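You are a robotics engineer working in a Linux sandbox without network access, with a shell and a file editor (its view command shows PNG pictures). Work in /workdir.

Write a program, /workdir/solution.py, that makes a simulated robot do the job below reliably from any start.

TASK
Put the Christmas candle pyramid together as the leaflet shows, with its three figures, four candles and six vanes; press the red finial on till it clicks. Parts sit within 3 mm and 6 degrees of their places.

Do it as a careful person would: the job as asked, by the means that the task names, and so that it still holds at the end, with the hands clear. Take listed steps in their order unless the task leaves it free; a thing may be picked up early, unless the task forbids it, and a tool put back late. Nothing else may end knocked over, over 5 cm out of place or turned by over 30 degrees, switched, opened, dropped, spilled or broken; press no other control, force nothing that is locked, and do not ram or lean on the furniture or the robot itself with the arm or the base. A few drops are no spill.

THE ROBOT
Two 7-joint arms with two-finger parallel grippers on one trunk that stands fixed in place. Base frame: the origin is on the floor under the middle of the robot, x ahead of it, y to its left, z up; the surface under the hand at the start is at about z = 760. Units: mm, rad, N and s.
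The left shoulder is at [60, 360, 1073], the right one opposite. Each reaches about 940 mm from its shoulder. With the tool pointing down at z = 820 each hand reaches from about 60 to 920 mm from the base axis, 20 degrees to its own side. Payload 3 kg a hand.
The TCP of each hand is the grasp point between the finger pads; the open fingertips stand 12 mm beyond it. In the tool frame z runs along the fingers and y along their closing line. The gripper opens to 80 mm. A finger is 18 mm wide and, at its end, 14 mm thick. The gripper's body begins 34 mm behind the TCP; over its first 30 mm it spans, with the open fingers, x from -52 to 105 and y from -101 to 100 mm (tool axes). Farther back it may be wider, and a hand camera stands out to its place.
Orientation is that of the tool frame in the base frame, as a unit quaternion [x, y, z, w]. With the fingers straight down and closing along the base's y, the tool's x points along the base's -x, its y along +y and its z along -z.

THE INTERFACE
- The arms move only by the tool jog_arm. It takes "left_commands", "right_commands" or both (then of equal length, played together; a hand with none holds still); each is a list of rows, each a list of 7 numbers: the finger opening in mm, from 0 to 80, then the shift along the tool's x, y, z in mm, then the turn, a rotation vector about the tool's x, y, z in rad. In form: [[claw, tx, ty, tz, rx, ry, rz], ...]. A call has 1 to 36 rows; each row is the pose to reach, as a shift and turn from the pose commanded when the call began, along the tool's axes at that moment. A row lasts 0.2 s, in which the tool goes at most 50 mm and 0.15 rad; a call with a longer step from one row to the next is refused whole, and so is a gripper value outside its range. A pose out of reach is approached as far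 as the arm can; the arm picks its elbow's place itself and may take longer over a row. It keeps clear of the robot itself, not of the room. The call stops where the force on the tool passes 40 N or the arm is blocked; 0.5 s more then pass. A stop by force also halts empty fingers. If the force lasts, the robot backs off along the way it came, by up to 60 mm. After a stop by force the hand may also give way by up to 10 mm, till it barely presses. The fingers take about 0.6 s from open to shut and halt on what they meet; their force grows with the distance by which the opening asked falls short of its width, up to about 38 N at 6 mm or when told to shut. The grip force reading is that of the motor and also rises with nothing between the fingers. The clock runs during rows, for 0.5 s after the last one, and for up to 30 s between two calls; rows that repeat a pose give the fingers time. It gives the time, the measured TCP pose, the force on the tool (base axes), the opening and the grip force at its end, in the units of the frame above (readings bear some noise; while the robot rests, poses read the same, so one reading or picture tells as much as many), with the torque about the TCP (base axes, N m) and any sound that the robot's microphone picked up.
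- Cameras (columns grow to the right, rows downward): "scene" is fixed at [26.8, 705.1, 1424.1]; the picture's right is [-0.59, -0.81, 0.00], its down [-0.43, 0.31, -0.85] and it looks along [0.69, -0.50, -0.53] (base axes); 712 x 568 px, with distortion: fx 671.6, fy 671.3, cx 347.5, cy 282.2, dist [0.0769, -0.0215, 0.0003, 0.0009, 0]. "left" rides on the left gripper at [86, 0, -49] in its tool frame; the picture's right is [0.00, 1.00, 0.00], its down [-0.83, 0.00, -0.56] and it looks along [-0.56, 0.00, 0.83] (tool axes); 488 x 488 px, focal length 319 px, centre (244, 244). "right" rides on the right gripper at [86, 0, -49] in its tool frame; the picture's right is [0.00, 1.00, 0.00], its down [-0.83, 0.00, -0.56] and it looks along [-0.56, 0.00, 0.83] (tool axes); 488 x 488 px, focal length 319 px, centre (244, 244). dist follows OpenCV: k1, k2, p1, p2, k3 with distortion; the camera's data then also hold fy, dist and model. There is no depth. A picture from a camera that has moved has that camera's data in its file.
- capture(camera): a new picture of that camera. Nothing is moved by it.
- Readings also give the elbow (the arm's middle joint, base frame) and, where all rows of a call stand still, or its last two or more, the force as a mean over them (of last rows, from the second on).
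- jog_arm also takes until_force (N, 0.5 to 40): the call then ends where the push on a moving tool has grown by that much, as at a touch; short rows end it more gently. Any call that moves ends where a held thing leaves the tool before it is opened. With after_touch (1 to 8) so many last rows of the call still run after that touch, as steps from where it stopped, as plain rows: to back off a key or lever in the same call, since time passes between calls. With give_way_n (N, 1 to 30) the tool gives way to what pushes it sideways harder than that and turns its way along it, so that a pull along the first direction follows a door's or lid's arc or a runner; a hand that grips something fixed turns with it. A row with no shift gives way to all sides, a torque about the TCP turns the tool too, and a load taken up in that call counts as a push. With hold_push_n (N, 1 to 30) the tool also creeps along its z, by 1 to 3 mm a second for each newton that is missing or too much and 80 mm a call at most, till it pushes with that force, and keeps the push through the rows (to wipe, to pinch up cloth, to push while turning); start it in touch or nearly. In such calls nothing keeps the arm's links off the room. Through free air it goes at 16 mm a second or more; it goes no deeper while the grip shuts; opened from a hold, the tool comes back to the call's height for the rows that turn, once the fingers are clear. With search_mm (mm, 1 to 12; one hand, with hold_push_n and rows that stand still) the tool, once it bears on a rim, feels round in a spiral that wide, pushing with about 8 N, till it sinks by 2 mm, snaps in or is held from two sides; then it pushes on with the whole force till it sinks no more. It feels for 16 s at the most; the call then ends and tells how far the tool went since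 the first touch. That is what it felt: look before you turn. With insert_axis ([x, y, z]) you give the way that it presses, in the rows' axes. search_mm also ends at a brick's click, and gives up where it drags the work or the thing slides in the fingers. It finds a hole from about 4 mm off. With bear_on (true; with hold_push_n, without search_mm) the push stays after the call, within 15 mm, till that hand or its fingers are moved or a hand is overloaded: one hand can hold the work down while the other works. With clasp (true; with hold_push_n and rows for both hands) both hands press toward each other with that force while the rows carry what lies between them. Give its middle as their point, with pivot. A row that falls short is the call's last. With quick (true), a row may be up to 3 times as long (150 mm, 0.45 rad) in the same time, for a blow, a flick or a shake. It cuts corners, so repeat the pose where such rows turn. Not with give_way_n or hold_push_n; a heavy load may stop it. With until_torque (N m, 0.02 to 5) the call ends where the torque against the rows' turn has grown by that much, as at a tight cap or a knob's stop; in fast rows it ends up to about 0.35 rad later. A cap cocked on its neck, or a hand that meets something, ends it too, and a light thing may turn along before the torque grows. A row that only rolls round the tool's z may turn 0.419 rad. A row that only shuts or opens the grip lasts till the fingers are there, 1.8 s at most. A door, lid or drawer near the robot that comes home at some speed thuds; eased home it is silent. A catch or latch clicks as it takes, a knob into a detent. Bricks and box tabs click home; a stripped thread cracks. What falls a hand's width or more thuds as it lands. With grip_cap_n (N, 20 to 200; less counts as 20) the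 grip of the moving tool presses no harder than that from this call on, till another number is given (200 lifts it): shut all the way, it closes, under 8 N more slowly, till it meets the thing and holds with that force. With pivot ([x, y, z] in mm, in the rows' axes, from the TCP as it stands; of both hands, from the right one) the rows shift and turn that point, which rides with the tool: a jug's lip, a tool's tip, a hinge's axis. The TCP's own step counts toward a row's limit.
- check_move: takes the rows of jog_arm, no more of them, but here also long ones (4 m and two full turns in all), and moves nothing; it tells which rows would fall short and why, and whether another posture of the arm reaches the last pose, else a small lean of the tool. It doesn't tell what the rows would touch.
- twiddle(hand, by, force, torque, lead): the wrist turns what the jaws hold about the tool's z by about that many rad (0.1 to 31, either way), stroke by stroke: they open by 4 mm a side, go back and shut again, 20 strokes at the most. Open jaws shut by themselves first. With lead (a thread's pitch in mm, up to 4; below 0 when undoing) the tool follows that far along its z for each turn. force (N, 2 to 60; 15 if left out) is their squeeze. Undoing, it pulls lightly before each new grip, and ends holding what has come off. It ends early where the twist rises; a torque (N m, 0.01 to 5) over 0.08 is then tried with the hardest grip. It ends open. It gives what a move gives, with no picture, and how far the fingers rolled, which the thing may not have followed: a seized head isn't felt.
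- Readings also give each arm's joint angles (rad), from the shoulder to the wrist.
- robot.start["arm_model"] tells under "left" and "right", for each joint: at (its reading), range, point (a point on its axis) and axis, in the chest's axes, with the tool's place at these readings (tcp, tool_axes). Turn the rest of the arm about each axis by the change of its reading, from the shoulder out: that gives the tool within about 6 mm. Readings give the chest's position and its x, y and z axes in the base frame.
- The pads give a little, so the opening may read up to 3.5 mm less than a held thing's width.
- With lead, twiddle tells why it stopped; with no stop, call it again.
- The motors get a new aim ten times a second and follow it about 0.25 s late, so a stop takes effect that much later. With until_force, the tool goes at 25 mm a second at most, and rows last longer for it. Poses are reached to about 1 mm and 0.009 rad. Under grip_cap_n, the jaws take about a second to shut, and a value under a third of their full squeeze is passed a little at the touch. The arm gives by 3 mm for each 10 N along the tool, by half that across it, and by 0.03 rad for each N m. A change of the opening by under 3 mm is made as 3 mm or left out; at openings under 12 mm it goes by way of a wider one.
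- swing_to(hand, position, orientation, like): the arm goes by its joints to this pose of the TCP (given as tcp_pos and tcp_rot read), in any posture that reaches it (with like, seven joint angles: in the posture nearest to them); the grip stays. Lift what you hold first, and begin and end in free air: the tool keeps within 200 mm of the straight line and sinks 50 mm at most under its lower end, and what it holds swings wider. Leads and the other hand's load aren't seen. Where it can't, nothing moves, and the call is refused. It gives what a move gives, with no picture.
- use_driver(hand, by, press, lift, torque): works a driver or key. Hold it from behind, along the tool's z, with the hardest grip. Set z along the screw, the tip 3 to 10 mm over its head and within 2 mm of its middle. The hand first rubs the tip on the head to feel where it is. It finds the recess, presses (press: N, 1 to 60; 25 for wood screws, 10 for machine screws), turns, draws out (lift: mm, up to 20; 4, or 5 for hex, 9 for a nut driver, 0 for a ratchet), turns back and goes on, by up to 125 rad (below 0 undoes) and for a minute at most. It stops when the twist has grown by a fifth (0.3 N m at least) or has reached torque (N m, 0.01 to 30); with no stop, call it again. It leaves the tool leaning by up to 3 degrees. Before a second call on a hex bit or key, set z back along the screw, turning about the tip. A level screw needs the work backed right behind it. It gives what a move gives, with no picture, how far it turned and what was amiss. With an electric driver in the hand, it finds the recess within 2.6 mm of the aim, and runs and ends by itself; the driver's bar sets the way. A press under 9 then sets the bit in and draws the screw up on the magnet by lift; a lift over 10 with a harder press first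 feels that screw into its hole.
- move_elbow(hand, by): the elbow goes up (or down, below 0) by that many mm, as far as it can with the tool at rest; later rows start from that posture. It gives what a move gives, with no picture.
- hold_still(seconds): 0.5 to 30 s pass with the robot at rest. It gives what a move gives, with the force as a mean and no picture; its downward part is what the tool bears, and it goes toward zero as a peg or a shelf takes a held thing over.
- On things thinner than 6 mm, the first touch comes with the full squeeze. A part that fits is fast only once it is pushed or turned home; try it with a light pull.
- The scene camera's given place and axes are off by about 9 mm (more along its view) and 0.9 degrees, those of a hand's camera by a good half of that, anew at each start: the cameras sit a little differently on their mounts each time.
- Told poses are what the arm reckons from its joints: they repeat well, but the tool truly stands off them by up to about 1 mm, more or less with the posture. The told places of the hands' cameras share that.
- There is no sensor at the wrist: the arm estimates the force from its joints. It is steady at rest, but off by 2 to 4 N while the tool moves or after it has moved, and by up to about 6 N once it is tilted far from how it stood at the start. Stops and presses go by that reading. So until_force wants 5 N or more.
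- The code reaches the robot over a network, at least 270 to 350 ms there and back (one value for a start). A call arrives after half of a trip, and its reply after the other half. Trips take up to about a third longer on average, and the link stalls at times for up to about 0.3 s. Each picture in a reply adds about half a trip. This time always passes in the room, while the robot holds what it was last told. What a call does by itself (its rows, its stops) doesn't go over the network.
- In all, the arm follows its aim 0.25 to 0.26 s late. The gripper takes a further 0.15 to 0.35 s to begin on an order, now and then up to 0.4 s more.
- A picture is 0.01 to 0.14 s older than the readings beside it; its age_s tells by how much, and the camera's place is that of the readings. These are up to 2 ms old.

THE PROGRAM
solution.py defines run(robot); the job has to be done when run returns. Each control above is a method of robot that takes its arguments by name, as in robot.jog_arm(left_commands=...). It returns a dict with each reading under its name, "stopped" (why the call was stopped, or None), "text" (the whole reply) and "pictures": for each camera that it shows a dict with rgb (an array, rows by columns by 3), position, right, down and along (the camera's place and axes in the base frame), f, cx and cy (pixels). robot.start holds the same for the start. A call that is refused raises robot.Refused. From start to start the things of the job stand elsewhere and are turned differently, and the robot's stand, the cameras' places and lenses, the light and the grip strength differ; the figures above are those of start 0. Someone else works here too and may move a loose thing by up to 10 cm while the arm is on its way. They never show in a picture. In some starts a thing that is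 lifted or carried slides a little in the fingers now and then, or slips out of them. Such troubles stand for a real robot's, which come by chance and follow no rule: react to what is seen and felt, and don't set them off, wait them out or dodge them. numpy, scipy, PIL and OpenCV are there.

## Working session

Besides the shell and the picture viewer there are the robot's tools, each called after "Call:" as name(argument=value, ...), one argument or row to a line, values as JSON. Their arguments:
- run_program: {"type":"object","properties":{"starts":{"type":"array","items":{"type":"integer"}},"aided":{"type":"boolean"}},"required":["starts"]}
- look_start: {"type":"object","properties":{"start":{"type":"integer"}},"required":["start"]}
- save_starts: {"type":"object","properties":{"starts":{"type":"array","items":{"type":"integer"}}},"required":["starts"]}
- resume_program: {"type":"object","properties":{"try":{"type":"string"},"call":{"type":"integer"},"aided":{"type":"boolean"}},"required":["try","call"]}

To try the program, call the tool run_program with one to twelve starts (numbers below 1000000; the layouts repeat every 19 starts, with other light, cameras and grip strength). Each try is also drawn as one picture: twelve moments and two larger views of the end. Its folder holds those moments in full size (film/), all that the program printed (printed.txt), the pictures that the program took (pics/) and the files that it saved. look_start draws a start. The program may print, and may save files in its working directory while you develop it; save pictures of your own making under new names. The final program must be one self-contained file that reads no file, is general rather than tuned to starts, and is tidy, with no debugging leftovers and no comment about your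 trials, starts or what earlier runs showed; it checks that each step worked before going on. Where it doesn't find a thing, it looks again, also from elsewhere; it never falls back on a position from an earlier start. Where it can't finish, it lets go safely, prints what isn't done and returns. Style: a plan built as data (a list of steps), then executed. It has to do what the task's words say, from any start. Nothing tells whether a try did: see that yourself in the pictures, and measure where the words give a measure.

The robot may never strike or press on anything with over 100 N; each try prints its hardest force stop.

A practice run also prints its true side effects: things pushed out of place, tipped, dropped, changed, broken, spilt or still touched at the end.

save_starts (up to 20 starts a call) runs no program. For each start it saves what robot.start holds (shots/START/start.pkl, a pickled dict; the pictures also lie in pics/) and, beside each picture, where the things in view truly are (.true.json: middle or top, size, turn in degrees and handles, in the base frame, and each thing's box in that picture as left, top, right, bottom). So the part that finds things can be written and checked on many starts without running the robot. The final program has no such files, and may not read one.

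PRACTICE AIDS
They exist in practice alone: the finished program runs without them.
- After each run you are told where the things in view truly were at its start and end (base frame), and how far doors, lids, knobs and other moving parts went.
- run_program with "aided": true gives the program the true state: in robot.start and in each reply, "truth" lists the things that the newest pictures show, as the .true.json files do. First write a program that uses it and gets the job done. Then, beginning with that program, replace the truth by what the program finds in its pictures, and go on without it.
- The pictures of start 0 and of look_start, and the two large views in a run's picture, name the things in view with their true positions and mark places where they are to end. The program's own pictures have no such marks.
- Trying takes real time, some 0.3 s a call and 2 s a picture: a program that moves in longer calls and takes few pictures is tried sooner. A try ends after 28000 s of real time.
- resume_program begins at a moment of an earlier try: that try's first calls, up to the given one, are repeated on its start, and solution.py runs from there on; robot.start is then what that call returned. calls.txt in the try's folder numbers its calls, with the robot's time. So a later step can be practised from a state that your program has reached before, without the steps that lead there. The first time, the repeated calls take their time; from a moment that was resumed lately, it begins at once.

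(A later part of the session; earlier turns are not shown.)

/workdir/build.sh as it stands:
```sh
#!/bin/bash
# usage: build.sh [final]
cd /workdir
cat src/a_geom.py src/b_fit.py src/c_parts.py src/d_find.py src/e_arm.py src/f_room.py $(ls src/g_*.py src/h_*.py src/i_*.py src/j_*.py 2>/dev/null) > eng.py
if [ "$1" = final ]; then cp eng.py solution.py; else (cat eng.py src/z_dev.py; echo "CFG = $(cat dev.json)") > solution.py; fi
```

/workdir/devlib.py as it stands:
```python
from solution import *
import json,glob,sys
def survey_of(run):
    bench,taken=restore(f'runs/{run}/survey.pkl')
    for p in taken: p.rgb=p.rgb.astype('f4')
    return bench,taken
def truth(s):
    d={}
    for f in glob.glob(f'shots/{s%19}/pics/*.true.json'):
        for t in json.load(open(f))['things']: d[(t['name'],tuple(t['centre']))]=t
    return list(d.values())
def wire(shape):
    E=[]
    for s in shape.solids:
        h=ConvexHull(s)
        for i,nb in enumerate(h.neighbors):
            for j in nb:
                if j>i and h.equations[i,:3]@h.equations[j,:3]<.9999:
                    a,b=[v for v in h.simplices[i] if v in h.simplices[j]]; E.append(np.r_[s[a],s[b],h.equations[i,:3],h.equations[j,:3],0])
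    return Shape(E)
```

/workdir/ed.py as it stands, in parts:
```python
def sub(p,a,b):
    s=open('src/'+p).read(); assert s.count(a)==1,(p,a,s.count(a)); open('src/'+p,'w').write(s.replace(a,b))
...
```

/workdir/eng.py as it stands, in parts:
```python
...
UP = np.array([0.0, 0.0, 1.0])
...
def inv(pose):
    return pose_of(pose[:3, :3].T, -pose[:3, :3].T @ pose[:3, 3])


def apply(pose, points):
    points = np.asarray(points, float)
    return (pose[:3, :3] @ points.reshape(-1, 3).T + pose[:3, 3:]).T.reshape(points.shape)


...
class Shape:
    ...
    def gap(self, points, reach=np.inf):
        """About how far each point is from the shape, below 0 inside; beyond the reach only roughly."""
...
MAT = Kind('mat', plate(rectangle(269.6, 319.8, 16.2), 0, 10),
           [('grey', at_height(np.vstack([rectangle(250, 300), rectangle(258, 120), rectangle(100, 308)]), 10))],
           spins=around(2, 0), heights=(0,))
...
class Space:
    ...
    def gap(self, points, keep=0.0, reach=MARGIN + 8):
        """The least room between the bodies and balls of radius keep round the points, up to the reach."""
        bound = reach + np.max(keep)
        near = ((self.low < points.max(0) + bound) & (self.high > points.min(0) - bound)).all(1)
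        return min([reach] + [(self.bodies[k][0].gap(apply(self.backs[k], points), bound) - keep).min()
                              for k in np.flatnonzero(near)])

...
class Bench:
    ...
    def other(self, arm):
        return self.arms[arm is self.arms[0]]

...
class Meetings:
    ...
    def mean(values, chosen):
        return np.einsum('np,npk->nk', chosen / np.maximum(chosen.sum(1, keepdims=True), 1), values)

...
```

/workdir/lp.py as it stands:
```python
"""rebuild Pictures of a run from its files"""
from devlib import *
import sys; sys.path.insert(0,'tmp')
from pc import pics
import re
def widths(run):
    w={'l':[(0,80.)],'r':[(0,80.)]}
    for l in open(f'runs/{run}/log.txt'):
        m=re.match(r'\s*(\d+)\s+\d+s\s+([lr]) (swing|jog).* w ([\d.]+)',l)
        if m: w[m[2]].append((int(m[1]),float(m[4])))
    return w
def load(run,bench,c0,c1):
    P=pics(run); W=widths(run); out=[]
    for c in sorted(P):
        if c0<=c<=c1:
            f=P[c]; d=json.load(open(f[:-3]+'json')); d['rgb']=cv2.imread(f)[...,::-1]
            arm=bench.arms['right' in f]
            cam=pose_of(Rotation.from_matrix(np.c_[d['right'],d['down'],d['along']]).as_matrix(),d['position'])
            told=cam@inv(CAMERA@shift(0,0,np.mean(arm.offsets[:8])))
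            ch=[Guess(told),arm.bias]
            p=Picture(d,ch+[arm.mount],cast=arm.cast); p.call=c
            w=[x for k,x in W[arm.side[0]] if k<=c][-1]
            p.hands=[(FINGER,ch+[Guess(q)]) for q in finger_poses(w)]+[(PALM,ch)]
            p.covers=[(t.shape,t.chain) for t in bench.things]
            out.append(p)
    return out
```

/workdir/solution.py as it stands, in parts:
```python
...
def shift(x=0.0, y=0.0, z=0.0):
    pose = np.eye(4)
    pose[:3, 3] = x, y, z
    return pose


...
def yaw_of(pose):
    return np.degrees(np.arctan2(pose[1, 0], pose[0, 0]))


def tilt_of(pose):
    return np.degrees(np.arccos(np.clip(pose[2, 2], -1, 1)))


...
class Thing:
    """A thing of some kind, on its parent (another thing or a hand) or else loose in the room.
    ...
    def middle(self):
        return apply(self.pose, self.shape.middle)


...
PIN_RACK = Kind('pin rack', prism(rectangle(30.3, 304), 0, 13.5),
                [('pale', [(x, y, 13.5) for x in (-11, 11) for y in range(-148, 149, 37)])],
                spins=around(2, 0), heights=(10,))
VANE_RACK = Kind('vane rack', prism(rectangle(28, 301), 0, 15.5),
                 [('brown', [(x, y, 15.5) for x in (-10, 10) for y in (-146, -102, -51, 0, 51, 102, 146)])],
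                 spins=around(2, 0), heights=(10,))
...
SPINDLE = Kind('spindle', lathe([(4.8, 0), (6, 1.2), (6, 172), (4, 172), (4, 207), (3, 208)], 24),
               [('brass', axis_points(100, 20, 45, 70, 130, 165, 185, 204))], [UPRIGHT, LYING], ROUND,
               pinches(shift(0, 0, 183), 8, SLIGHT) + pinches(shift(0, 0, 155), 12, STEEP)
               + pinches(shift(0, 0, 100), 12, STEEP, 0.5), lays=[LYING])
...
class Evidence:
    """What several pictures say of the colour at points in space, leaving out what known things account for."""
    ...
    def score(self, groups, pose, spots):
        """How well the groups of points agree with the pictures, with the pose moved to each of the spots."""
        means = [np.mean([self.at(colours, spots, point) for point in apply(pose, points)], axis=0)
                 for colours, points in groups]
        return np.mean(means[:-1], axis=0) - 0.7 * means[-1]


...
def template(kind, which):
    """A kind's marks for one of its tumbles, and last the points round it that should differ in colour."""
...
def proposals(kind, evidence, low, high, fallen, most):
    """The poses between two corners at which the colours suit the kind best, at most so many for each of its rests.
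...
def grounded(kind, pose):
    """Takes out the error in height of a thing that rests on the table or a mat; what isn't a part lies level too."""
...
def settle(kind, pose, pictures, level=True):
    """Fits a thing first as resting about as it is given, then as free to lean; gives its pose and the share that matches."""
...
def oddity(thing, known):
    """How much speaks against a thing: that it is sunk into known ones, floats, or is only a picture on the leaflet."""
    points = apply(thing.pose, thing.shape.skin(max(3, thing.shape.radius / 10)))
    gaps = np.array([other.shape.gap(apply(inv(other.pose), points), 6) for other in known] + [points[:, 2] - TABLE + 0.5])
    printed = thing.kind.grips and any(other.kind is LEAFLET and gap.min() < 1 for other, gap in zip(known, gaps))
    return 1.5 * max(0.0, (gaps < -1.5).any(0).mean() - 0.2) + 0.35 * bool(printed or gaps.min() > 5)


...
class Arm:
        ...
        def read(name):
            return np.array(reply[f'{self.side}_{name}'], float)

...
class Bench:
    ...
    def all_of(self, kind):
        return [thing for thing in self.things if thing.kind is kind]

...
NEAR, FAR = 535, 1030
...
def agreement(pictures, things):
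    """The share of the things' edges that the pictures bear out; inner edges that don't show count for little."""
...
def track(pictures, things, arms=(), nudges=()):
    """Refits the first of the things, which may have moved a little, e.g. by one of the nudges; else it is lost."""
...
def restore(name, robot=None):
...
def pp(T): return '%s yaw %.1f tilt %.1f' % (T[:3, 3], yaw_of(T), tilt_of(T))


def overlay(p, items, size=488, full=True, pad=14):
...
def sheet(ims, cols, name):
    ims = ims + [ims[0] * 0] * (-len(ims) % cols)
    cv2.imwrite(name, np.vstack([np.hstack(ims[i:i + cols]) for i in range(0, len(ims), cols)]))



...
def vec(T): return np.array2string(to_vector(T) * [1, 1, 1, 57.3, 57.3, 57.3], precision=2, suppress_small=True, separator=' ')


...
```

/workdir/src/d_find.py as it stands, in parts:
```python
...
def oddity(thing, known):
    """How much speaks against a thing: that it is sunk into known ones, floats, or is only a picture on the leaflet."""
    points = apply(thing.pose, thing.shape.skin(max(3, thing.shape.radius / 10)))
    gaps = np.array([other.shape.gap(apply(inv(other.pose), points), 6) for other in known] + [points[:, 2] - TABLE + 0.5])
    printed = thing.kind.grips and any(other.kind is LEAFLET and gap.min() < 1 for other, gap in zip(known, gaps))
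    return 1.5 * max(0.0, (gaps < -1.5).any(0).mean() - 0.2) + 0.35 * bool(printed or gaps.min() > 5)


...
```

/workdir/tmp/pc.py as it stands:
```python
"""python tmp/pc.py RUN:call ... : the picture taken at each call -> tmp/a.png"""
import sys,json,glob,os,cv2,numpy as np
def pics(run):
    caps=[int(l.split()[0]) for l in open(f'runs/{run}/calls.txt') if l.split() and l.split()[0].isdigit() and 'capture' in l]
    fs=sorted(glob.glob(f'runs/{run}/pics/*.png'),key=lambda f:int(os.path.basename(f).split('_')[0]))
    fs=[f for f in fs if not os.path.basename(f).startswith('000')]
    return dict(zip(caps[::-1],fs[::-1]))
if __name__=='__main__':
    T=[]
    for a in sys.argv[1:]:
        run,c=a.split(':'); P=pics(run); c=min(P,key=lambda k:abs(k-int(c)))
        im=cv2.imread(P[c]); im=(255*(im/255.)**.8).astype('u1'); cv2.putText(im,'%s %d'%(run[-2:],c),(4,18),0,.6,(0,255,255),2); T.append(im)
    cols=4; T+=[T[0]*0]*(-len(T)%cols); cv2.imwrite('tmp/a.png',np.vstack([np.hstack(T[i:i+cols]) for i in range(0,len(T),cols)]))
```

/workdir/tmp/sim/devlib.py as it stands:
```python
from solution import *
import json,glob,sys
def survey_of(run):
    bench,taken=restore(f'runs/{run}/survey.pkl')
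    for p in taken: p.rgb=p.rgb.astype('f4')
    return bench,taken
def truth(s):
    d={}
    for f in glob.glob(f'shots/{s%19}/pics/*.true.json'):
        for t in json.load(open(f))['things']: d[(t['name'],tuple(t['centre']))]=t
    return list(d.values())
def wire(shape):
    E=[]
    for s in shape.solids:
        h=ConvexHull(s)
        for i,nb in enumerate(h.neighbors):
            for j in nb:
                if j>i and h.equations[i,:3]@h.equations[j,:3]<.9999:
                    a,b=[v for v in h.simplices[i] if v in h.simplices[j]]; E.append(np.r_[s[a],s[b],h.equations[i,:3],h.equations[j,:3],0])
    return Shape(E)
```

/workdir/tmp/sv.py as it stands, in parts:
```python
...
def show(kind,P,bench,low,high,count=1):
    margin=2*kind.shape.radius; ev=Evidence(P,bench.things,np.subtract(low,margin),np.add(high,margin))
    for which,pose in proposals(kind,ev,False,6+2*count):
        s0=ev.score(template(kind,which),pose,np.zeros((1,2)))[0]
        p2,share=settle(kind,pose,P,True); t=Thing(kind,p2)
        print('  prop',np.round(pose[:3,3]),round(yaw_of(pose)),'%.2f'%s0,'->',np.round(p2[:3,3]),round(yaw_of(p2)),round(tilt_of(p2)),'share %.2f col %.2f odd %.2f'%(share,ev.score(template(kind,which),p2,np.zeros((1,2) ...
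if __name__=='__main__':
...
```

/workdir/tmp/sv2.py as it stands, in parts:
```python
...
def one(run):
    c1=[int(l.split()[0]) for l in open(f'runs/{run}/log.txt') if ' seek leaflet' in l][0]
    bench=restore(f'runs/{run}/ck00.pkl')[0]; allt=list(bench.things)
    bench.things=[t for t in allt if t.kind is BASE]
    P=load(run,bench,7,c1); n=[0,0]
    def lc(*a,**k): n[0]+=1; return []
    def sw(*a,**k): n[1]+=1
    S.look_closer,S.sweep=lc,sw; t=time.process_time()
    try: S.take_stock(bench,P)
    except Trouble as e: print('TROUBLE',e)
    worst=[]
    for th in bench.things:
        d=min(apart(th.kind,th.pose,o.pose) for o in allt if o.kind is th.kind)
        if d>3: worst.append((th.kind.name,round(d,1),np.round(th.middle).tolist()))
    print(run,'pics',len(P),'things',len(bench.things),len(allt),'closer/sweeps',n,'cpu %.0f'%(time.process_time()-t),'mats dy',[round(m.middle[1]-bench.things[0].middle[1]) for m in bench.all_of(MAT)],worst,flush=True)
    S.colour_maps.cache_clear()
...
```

```bash
cd /workdir; cat > tmp/t.py <<'EOF'
from lp import *
import solution as S
run='037_start104'
c1=[int(l.split()[0]) for l in open(f'runs/{run}/log.txt') if ' seek leaflet' in l][0]
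bench=restore(f'runs/{run}/ck00.pkl')[0]; allt=list(bench.things)
print([t.kind.name for t in allt])
k=[t.kind for t in allt].index(SPINDLE); bench.things=allt[:k]
P=load(run,bench,7,c1); y=bench.things[0].middle[1]; low,high=(NEAR,y-100),(FAR,y+600); kind=SPINDLE
margin=2*kind.shape.radius; ev=Evidence(P,bench.things,np.subtract(low,margin),np.add(high,margin))
for which,pose in proposals(kind,ev,low,high,False,8):
    s0=ev.score(template(kind,which),pose,np.zeros((1,2)))[0]
    p2,share=settle(kind,pose,P,True); t=Thing(kind,p2)
    print('  prop',which,np.round(pose[:3,3]),round(yaw_of(pose)),'%.2f'%s0,'->',np.round(p2[:3,3],1),round(yaw_of(p2)),round(tilt_of(p2)),'share %.2f col %.2f odd %.2f'%(share,ev.score(template(kind,which),p2,np.zeros((1,2)))[0],oddity(t,bench.things)))
print(pp([t for t in allt if t.kind is PIN_RACK][0].pose))
EOF
./py tmp/t.py; grep -h "seek spindle" runs/03[457]*/log.txt | awk '{print $5,$6,$7,$8,$9}' | tr '\n' ';'
```

```text
['base', 'leaflet', 'mat', 'vane rack', 'hub', 'beam', 'vane', 'vane', 'vane', 'vane', 'vane', 'vane', 'finial', 'mat', 'pin rack', 'turntable', 'candle', 'candle', 'candle', 'candle', 'pillar', 'pillar', 'spindle', 'spruce', 'spruce', 'bear']
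  prop 0 [846. 364. 770.] 0 0.94 -> [848.3 363.6 770. ] 14 0 share 0.62 col 0.74 odd 0.00
  prop 0 [846. 364. 760.] 0 0.89 -> [848.3 363.4 760. ] -1 0 share 0.56 col 0.88 odd 0.00
  prop 1 [543. 144. 776.] -93 0.42 -> [540.9 148.1 765.9] -48 87 share 0.22 col 0.41 odd 0.00
  prop 1 [547. 174. 766.] -93 0.42 -> [549.4 170.  757.1] -72 87 share 0.18 col 0.40 odd 0.29
  prop 1 [543. 168. 766.] -90 0.41 -> [541.9 170.6 762.3] 22 90 share 0.22 col 0.38 odd 0.29
  prop 1 [533. -59. 776.] 87 0.41 -> [533.9 -59.2 776. ] 86 88 share 0.15 col 0.36 odd 0.35
  prop 1 [542.  -8. 766.] 90 0.39 -> [541.3 -11.4 764.5] -29 91 share 0.19 col 0.36 odd 0.10
  prop 1 [438. 512. 776.] 0 0.39 -> [434.5 520.6 774.4] 173 91 share 0.16 col 0.26 odd 0.00
  prop 1 [537. -91. 766.] 87 0.39 -> [543.2 -89.1 760.5] -17 91 share 0.26 col 0.45 odd 0.61
  prop 1 [426. 550. 766.] -11 0.38 -> [431.  551.7 769.2] 162 92 share 0.12 col 0.24 odd 0.00
  prop 0 [834. 420. 770.] 0 0.35 -> [840.9 409.2 770.3] 4 4 share 0.21 col 0.32 odd 0.00
  prop 0 [798. 544. 770.] 3 0.33 -> [792.3 541.5 770.2] 1 2 share 0.10 col 0.29 odd 0.35
  prop 0 [842. 384. 770.] 3 0.32 -> [845.7 376.7 770.2] 1 2 share 0.30 col 0.20 odd 0.00
[848.9  271.93 770.  ] yaw -0.3 tilt 0.0
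[('0.98', [848, 513, 874], 0)];[('1.11', [849, 413, 874], 0)];[('1.08', [848, 513, 874], 0)];[('1.04', [849, 513, 874], 0)];[('0.98', [848, 363, 874], 0)];[('1.02', [848, 414, 874], 0)];[('1.19', [849, 414, 874], 0)];[('1.10', [848, 413, 874], 0)];[('1.01', [848, 513, 874], 0)];[('1.15', [857, 401, 874], 0)];[('1.01', [848, 513, 874], 0)];[('1.01', [850, 512, 874], 0)];[('1.11', [849, 414, 874], 0)];[('0.91', [848, 414, 874], 0)];[('1.08', [849, 414, 874], 0)];[('1.16', [849, 513, 874], 0)];[('0.94', [849, 514, 874], 0)];[('1.11', [848, 462, 874], 0)];[('0.92', [848, 514, 874], 0)];[('1.22', [848, 414, 874], 0)];[('1.07', [848, 514, 874], 0)];[('0.99', [849, 363, 874], 0)];[('1.04', [848, 413, 874], 0)];[('1.10', [854, 406, 874], 0)];[('1.09', [848, 513, 874], 0)];[('1.14', [848, 513, 874], 0)];[('1.11', [848, 513, 874], 0)];[('1.05', [848, 363, 874], 0)];[('1.08', [849, 413, 874], 0)];[('1.09', [849, 512, 874], 0)];[('1.05', [848, 514, 874], 0)];[('1.01', [848, 513, 874], 0)];[('1.04', [857, 401, 874], 0)];[('1.09', [848, 363, 874], 0)];
```

```bash
cd /workdir; cat > tmp/fx2.py <<'EOF'
import sys; sys.path.insert(0,'/workdir')
from ed import *
sub('d_find.py','''    return 1.5 * max(0.0, (gaps < -1.5).any(0).mean() - 0.2) + 0.35 * bool(printed or gaps.min() > 5)
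''','''    foot = points[points[:, 2].argmin()] + 5 * UP
    buried = any(other.kind is MAT and other.shape.gap(apply(inv(other.pose), [foot]))[0] < -3 for other in known)
    return 1.5 * max(0.0, (gaps < -1.5).any(0).mean() - 0.2) + 0.35 * bool(printed or gaps.min() > 5) + 0.1 * buried
''')
EOF
python tmp/fx2.py; ./build.sh; ./py tmp/t.py | sed -n 2,4p; grep -E "PRINT|STOP|seek" runs/037_start102/log.txt | awk '$1>100' | cut -c1-200; grep -c "fingers stopped" runs/03[457]*/printed.txt | grep -v ":0"; grep -h "fingers stopped" runs/03[457]*/printed.txt | sort | uniq -c
```

```text
  prop 0 [846. 364. 770.] 0 0.94 -> [848.3 363.6 770. ] 14 0 share 0.62 col 0.74 odd 0.00
  prop 0 [846. 364. 760.] 0 0.89 -> [848.3 363.4 760. ] -1 0 share 0.56 col 0.88 odd 0.10
  prop 1 [543. 144. 776.] -93 0.42 -> [540.9 148.1 765.9] -48 87 share 0.22 col 0.41 odd 0.00
 129   296s seek hub [('0.86', [592, -72, 779], 9)]
 129   296s seek beam [('1.04', [644, -240, 776], 0)]
 129   296s seek vane [('1.03', [809, -211, 787], 2), ('1.02', [828, -374, 771], 74), ('1.01', [809, -58, 787], 3), ('1.00', [706, -152, 780], 75), ('0.97', [726, -349, 777], 74), ('0.91', [809, -160,
 129   296s seek finial [('1.03', [825, -281, 780], 89)]
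 129   296s seek mat [('1.10', [750, 425, 765], 0)]
 129   296s seek turntable [('1.26', [700, 350, 785], 0)]
 129   296s seek candle [('1.05', [848, 293, 812], 0), ('1.04', [848, 381, 812], 0), ('1.03', [848, 425, 812], 0), ('1.01', [848, 337, 812], 1)]
 129   296s seek pillar [('1.01', [848, 557, 849], 0), ('0.96', [848, 469, 849], 0)]
 129   296s seek spindle [('1.14', [848, 513, 874], 0)]
 129   296s seek spruce [('1.02', [806, 419, 803], 0), ('1.02', [744, 532, 803], 0)]
 129   296s seek bear [('0.96', [566, 276, 776], 0)]
 467  1028s     l jog_arm 11 {'until_force': 7} tcp [704.5  53.7 840.9] F [-0.1 -0.9  0.9] w 13.3 STOP stopped in row 11 (left hand): the force on the tool changed by as much as was asked; the command
 497  1082s     l jog_arm 11 {'until_force': 7} tcp [703.3 186.9 841.9] F [-0.2 -0.6  0.9] w 13.3 STOP stopped in row 11 (left hand): the force on the tool changed by as much as was asked; the command
 569  1239s PRINT put a vane on the hub: the vane lies otherwise than planned for
 574  1249s PRINT put a vane on the hub: the vane lies otherwise than planned for
 621  1369s     r jog_arm 32 {'until_force': 6} tcp [643.9 -84.2 806.5] F [2.3 0.7 2. ] w 18.2 STOP stopped in row 23 (right hand): the force on the tool changed by as much as was asked; the commanded
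 622  1372s PRINT put a vane on the hub: the vane had to be put down, as there was no way on with this grip
 638  1412s seek vane [('1.01', [678, -64, 783], 90)]
 710  1623s PRINT put a vane on the hub: the vane is not where it was
 722  1658s seek vane [('1.06', [734, -357, 775], 77)]
 764  1793s PRINT put a vane on the hub: the vane is not where it was
 776  1826s seek vane [('1.04', [717, -152, 781], 74)]
 877  2055s PRINT put a finial on the spindle: the finial is not where it was
 889  2084s seek finial [('1.09', [836, -281, 779], 90)]
 894  2111s     r jog_arm 5 {'until_force': 10} tcp [ 821.  -294.4  797.1] F [-1.5 -2.8  2.9] w 35.3 STOP stopped in row 4 (right hand): the force on the tool changed by as much as was asked; the comm
 895  2114s PRINT put a finial on the spindle: the fingers stopped 14 mm short and 35 mm wide at the finial
 900  2123s     r jog_arm 5 {'until_force': 10} tcp [ 820.6 -294.3  797.3] F [-0.1 -1.5  0.4] w 35.1 STOP stopped in row 5 (right hand): the force on the tool changed by as much as was asked; the comm
 901  2125s PRINT put a finial on the spindle: the fingers stopped 14 mm short and 35 mm wide at the finial
 967  2261s PRINT turn the turntable as drawn: there is no way to turn the turntable
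 967  2261s PRINT turn the turntable as drawn: there is no way to turn the turntable
 967  2261s PRINT turn the turntable as drawn: there is no way to turn the turntable
 968  2267s PRINT ALL STEPS DONE
 968  2267s PRINT calls 968 sim 2267.2 real 3955 cpu 546 MB 571
runs/034_start84/printed.txt:1
runs/035_start88/printed.txt:1
runs/035_start93/printed.txt:2
runs/037_start102/printed.txt:2
runs/037_start103/printed.txt:1
runs/037_start109/printed.txt:8
runs/037_start110/printed.txt:3
      1 put a finial on the spindle: the fingers stopped 0 mm short and 17 mm wide at the finial
      1 put a finial on the spindle: the fingers stopped 1 mm short and 18 mm wide at the finial
      2 put a finial on the spindle: the fingers stopped 14 mm short and 35 mm wide at the finial
      3 put a vane on the hub: the fingers stopped 1 mm short and 0 mm wide at the vane
      1 put a vane on the hub: the fingers stopped 11 mm short and 28 mm wide at the vane
      1 put a vane on the hub: the fingers stopped 12 mm short and 23 mm wide at the vane
      1 put a vane on the hub: the fingers stopped 13 mm short and 29 mm wide at the vane
      2 put a vane on the hub: the fingers stopped 14 mm short and 25 mm wide at the vane
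      1 put a vane on the hub: the fingers stopped 15 mm short and 29 mm wide at the vane
      1 put a vane on the hub: the fingers stopped 17 mm short and 25 mm wide at the vane
      1 put a vane on the hub: the fingers stopped 23 mm short and 18 mm wide at the vane
      1 put a vane on the hub: the fingers stopped 6 mm short and 35 mm wide at the vane
      1 put a vane on the hub: the fingers stopped 8 mm short and 22 mm wide at the vane
      1 put a vane on the hub: the fingers stopped 9 mm short and 30 mm wide at the vane
```

```bash
cd /workdir; cat > tmp/t.py <<'EOF'
from lp import *
import solution as S, glob, os
SH=[shift(x,y,0) for x,y in ((8,0),(-8,0),(16,0),(-16,0),(0,12),(0,-12))]
def blocked(run):
    L=open(f'runs/{run}/log.txt').read().splitlines()
    return [int(l.split()[0]) for l in L if 'PRINT' in l and 'fingers stopped' in l]
def ck_before(run,c):
    L=[l.split() for l in open(f'runs/{run}/log.txt') if 'CHECKPOINT' in l]
    return max(int(l[3]) for l in L if int(l[0])<c)
ims=[]
for run in ('037_start102','035_start93','035_start88','034_start84','037_start103','037_start110','037_start109'):
    for c in blocked(run)[:4]:
        bench=restore(f'runs/{run}/ck%02d.pkl'%ck_before(run,c))[0]
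        P=load(run,bench,c-7,c)[-2:]
        for rack in bench.all_of(VANE_RACK):
            b=rack.pose; a0=agreement(P,[rack])
            try: track(P,[rack],nudges=SH); r='ok'
            except Lost: r='LOST'
            print(run,c,[p.call for p in P],r,'agree %.2f -> %.2f'%(a0,agreement(P,[rack])),vec(inv(b)@rack.pose))
            if len(ims)<8: ims.append(overlay(P[0],[(rack.shape,rack.chain)],400))
sheet(ims,4,'tmp/a.png')
EOF
./py tmp/t.py
```

```text
037_start102 895 [891, 893] ok agree 0.17 -> 0.77 [ 7.6   0.   -0.31  0.06  1.54  0.4 ]
037_start102 901 [897, 899] ok agree 0.17 -> 0.74 [ 7.34  0.04  0.24 -0.01  0.99  0.37]
035_start93 807 [802, 804] LOST agree 0.00 -> 0.00 [0. 0. 0. 0. 0. 0.]
035_start93 830 [825, 827] LOST agree 0.04 -> 0.04 [0. 0. 0. 0. 0. 0.]
035_start88 781 [777, 779] ok agree 0.29 -> 0.68 [ -1.01 -12.7    0.18   0.51  -6.13   1.14]
034_start84 760 [756, 758] ok agree 0.57 -> 0.77 [-0.36 -2.89  0.16  0.03  0.39  0.02]
037_start103 595 [591, 593] ok agree 0.53 -> 0.74 [ 0.58 -0.6   0.25  0.39 -0.99  1.35]
037_start110 739 [734, 736] LOST agree 0.00 -> 0.00 [0. 0. 0. 0. 0. 0.]
037_start110 746 [741, 743] ok agree 0.04 -> 0.54 [ 1.14  0.02 -0.02  0.16  0.73  0.18]
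037_start110 753 [748, 750] LOST agree 0.00 -> 0.00 [0. 0. 0. 0. 0. 0.]
037_start109 779 [775, 777] ok agree 0.61 -> 0.72 [ -0.78 -13.13  -0.55  -1.03   1.26   0.19]
037_start109 785 [781, 783] ok agree 0.12 -> 0.58 [-5.05 13.26  0.5   5.3  -0.14 -1.18]
037_start109 791 [787, 789] ok agree 0.03 -> 0.80 [-1.84  0.81  0.01  0.23  0.45  0.1 ]
037_start109 797 [793, 795] ok agree 0.03 -> 0.62 [-2.31 12.7  -0.07  0.14 -2.9   0.45]
```

```bash
cd /workdir; cat > tmp/t.py <<'EOF'
from lp import *
import solution as S, glob, os
SH=[shift(x,0,0) for x in (8,-8,16,-16)]
def blocked(run):
    L=open(f'runs/{run}/log.txt').read().splitlines()
    return [(int(l.split()[0]),l.split(': ')[-1][:40]) for l in L if 'PRINT' in l and ('fingers stopped' in l or 'lies otherwise' in l)]
def ck_before(run,c):
    L=[l.split() for l in open(f'runs/{run}/log.txt') if 'CHECKPOINT' in l]
    return max(int(l[3]) for l in L if int(l[0])<c)
for run in sorted(os.path.basename(r) for r in glob.glob('runs/03[457]*')):
    if not os.path.exists(f'runs/{run}/ck00.pkl'): continue
    for c,why in blocked(run)[:4]:
        bench=restore(f'runs/{run}/ck%02d.pkl'%ck_before(run,c))[0]
        P=load(run,bench,c-(7 if 'fingers' in why else 3),c)[-2:]
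        for rack in bench.all_of(VANE_RACK)+bench.all_of(PIN_RACK):
            b=rack.pose; a0=agreement(P,[rack])
            if a0>=0.25: continue
            try: track(P,[rack],nudges=SH)
            except Lost: continue
            print(run,c,why,rack.kind.name,[p.call for p in P],'agree %.2f -> %.2f'%(a0,agreement(P,[rack])),vec(inv(b)@grounded(rack.kind,rack.pose)))
EOF
./py tmp/t.py
```

```text
035_start116 423 the candle lies otherwise than planned f pin rack [420, 422] agree 0.24 -> 0.90 [-0.72 -0.22  0.    0.    0.    0.01]
035_start98 720 the finial lies otherwise than planned f vane rack [717, 719] agree 0.08 -> 0.73 [ 9.08 -2.87  0.    0.    0.   -1.65]
037_start102 569 the vane lies otherwise than planned for vane rack [566, 568] agree 0.04 -> 0.83 [8.85 0.03 0.   0.   0.   0.22]
037_start102 574 the vane lies otherwise than planned for vane rack [571, 573] agree 0.04 -> 0.84 [8.78 0.02 0.   0.   0.   0.25]
037_start102 895 the fingers stopped 14 mm short and 35 m vane rack [891, 893] agree 0.17 -> 0.77 [7.6 0.  0.  0.  0.  0.4]
037_start102 901 the fingers stopped 14 mm short and 35 m vane rack [897, 899] agree 0.17 -> 0.74 [7.34 0.04 0.   0.   0.   0.37]
037_start109 785 the fingers stopped 11 mm short and 28 m vane rack [781, 783] agree 0.12 -> 0.58 [-5.05 13.26  0.    0.    0.   -1.18]
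037_start109 791 the fingers stopped 17 mm short and 25 m vane rack [787, 789] agree 0.03 -> 0.80 [-1.84  0.81  0.    0.    0.    0.1 ]
037_start110 746 the fingers stopped 1 mm short and 0 mm  vane rack [741, 743] agree 0.04 -> 0.54 [1.14 0.02 0.   0.   0.   0.18]
```

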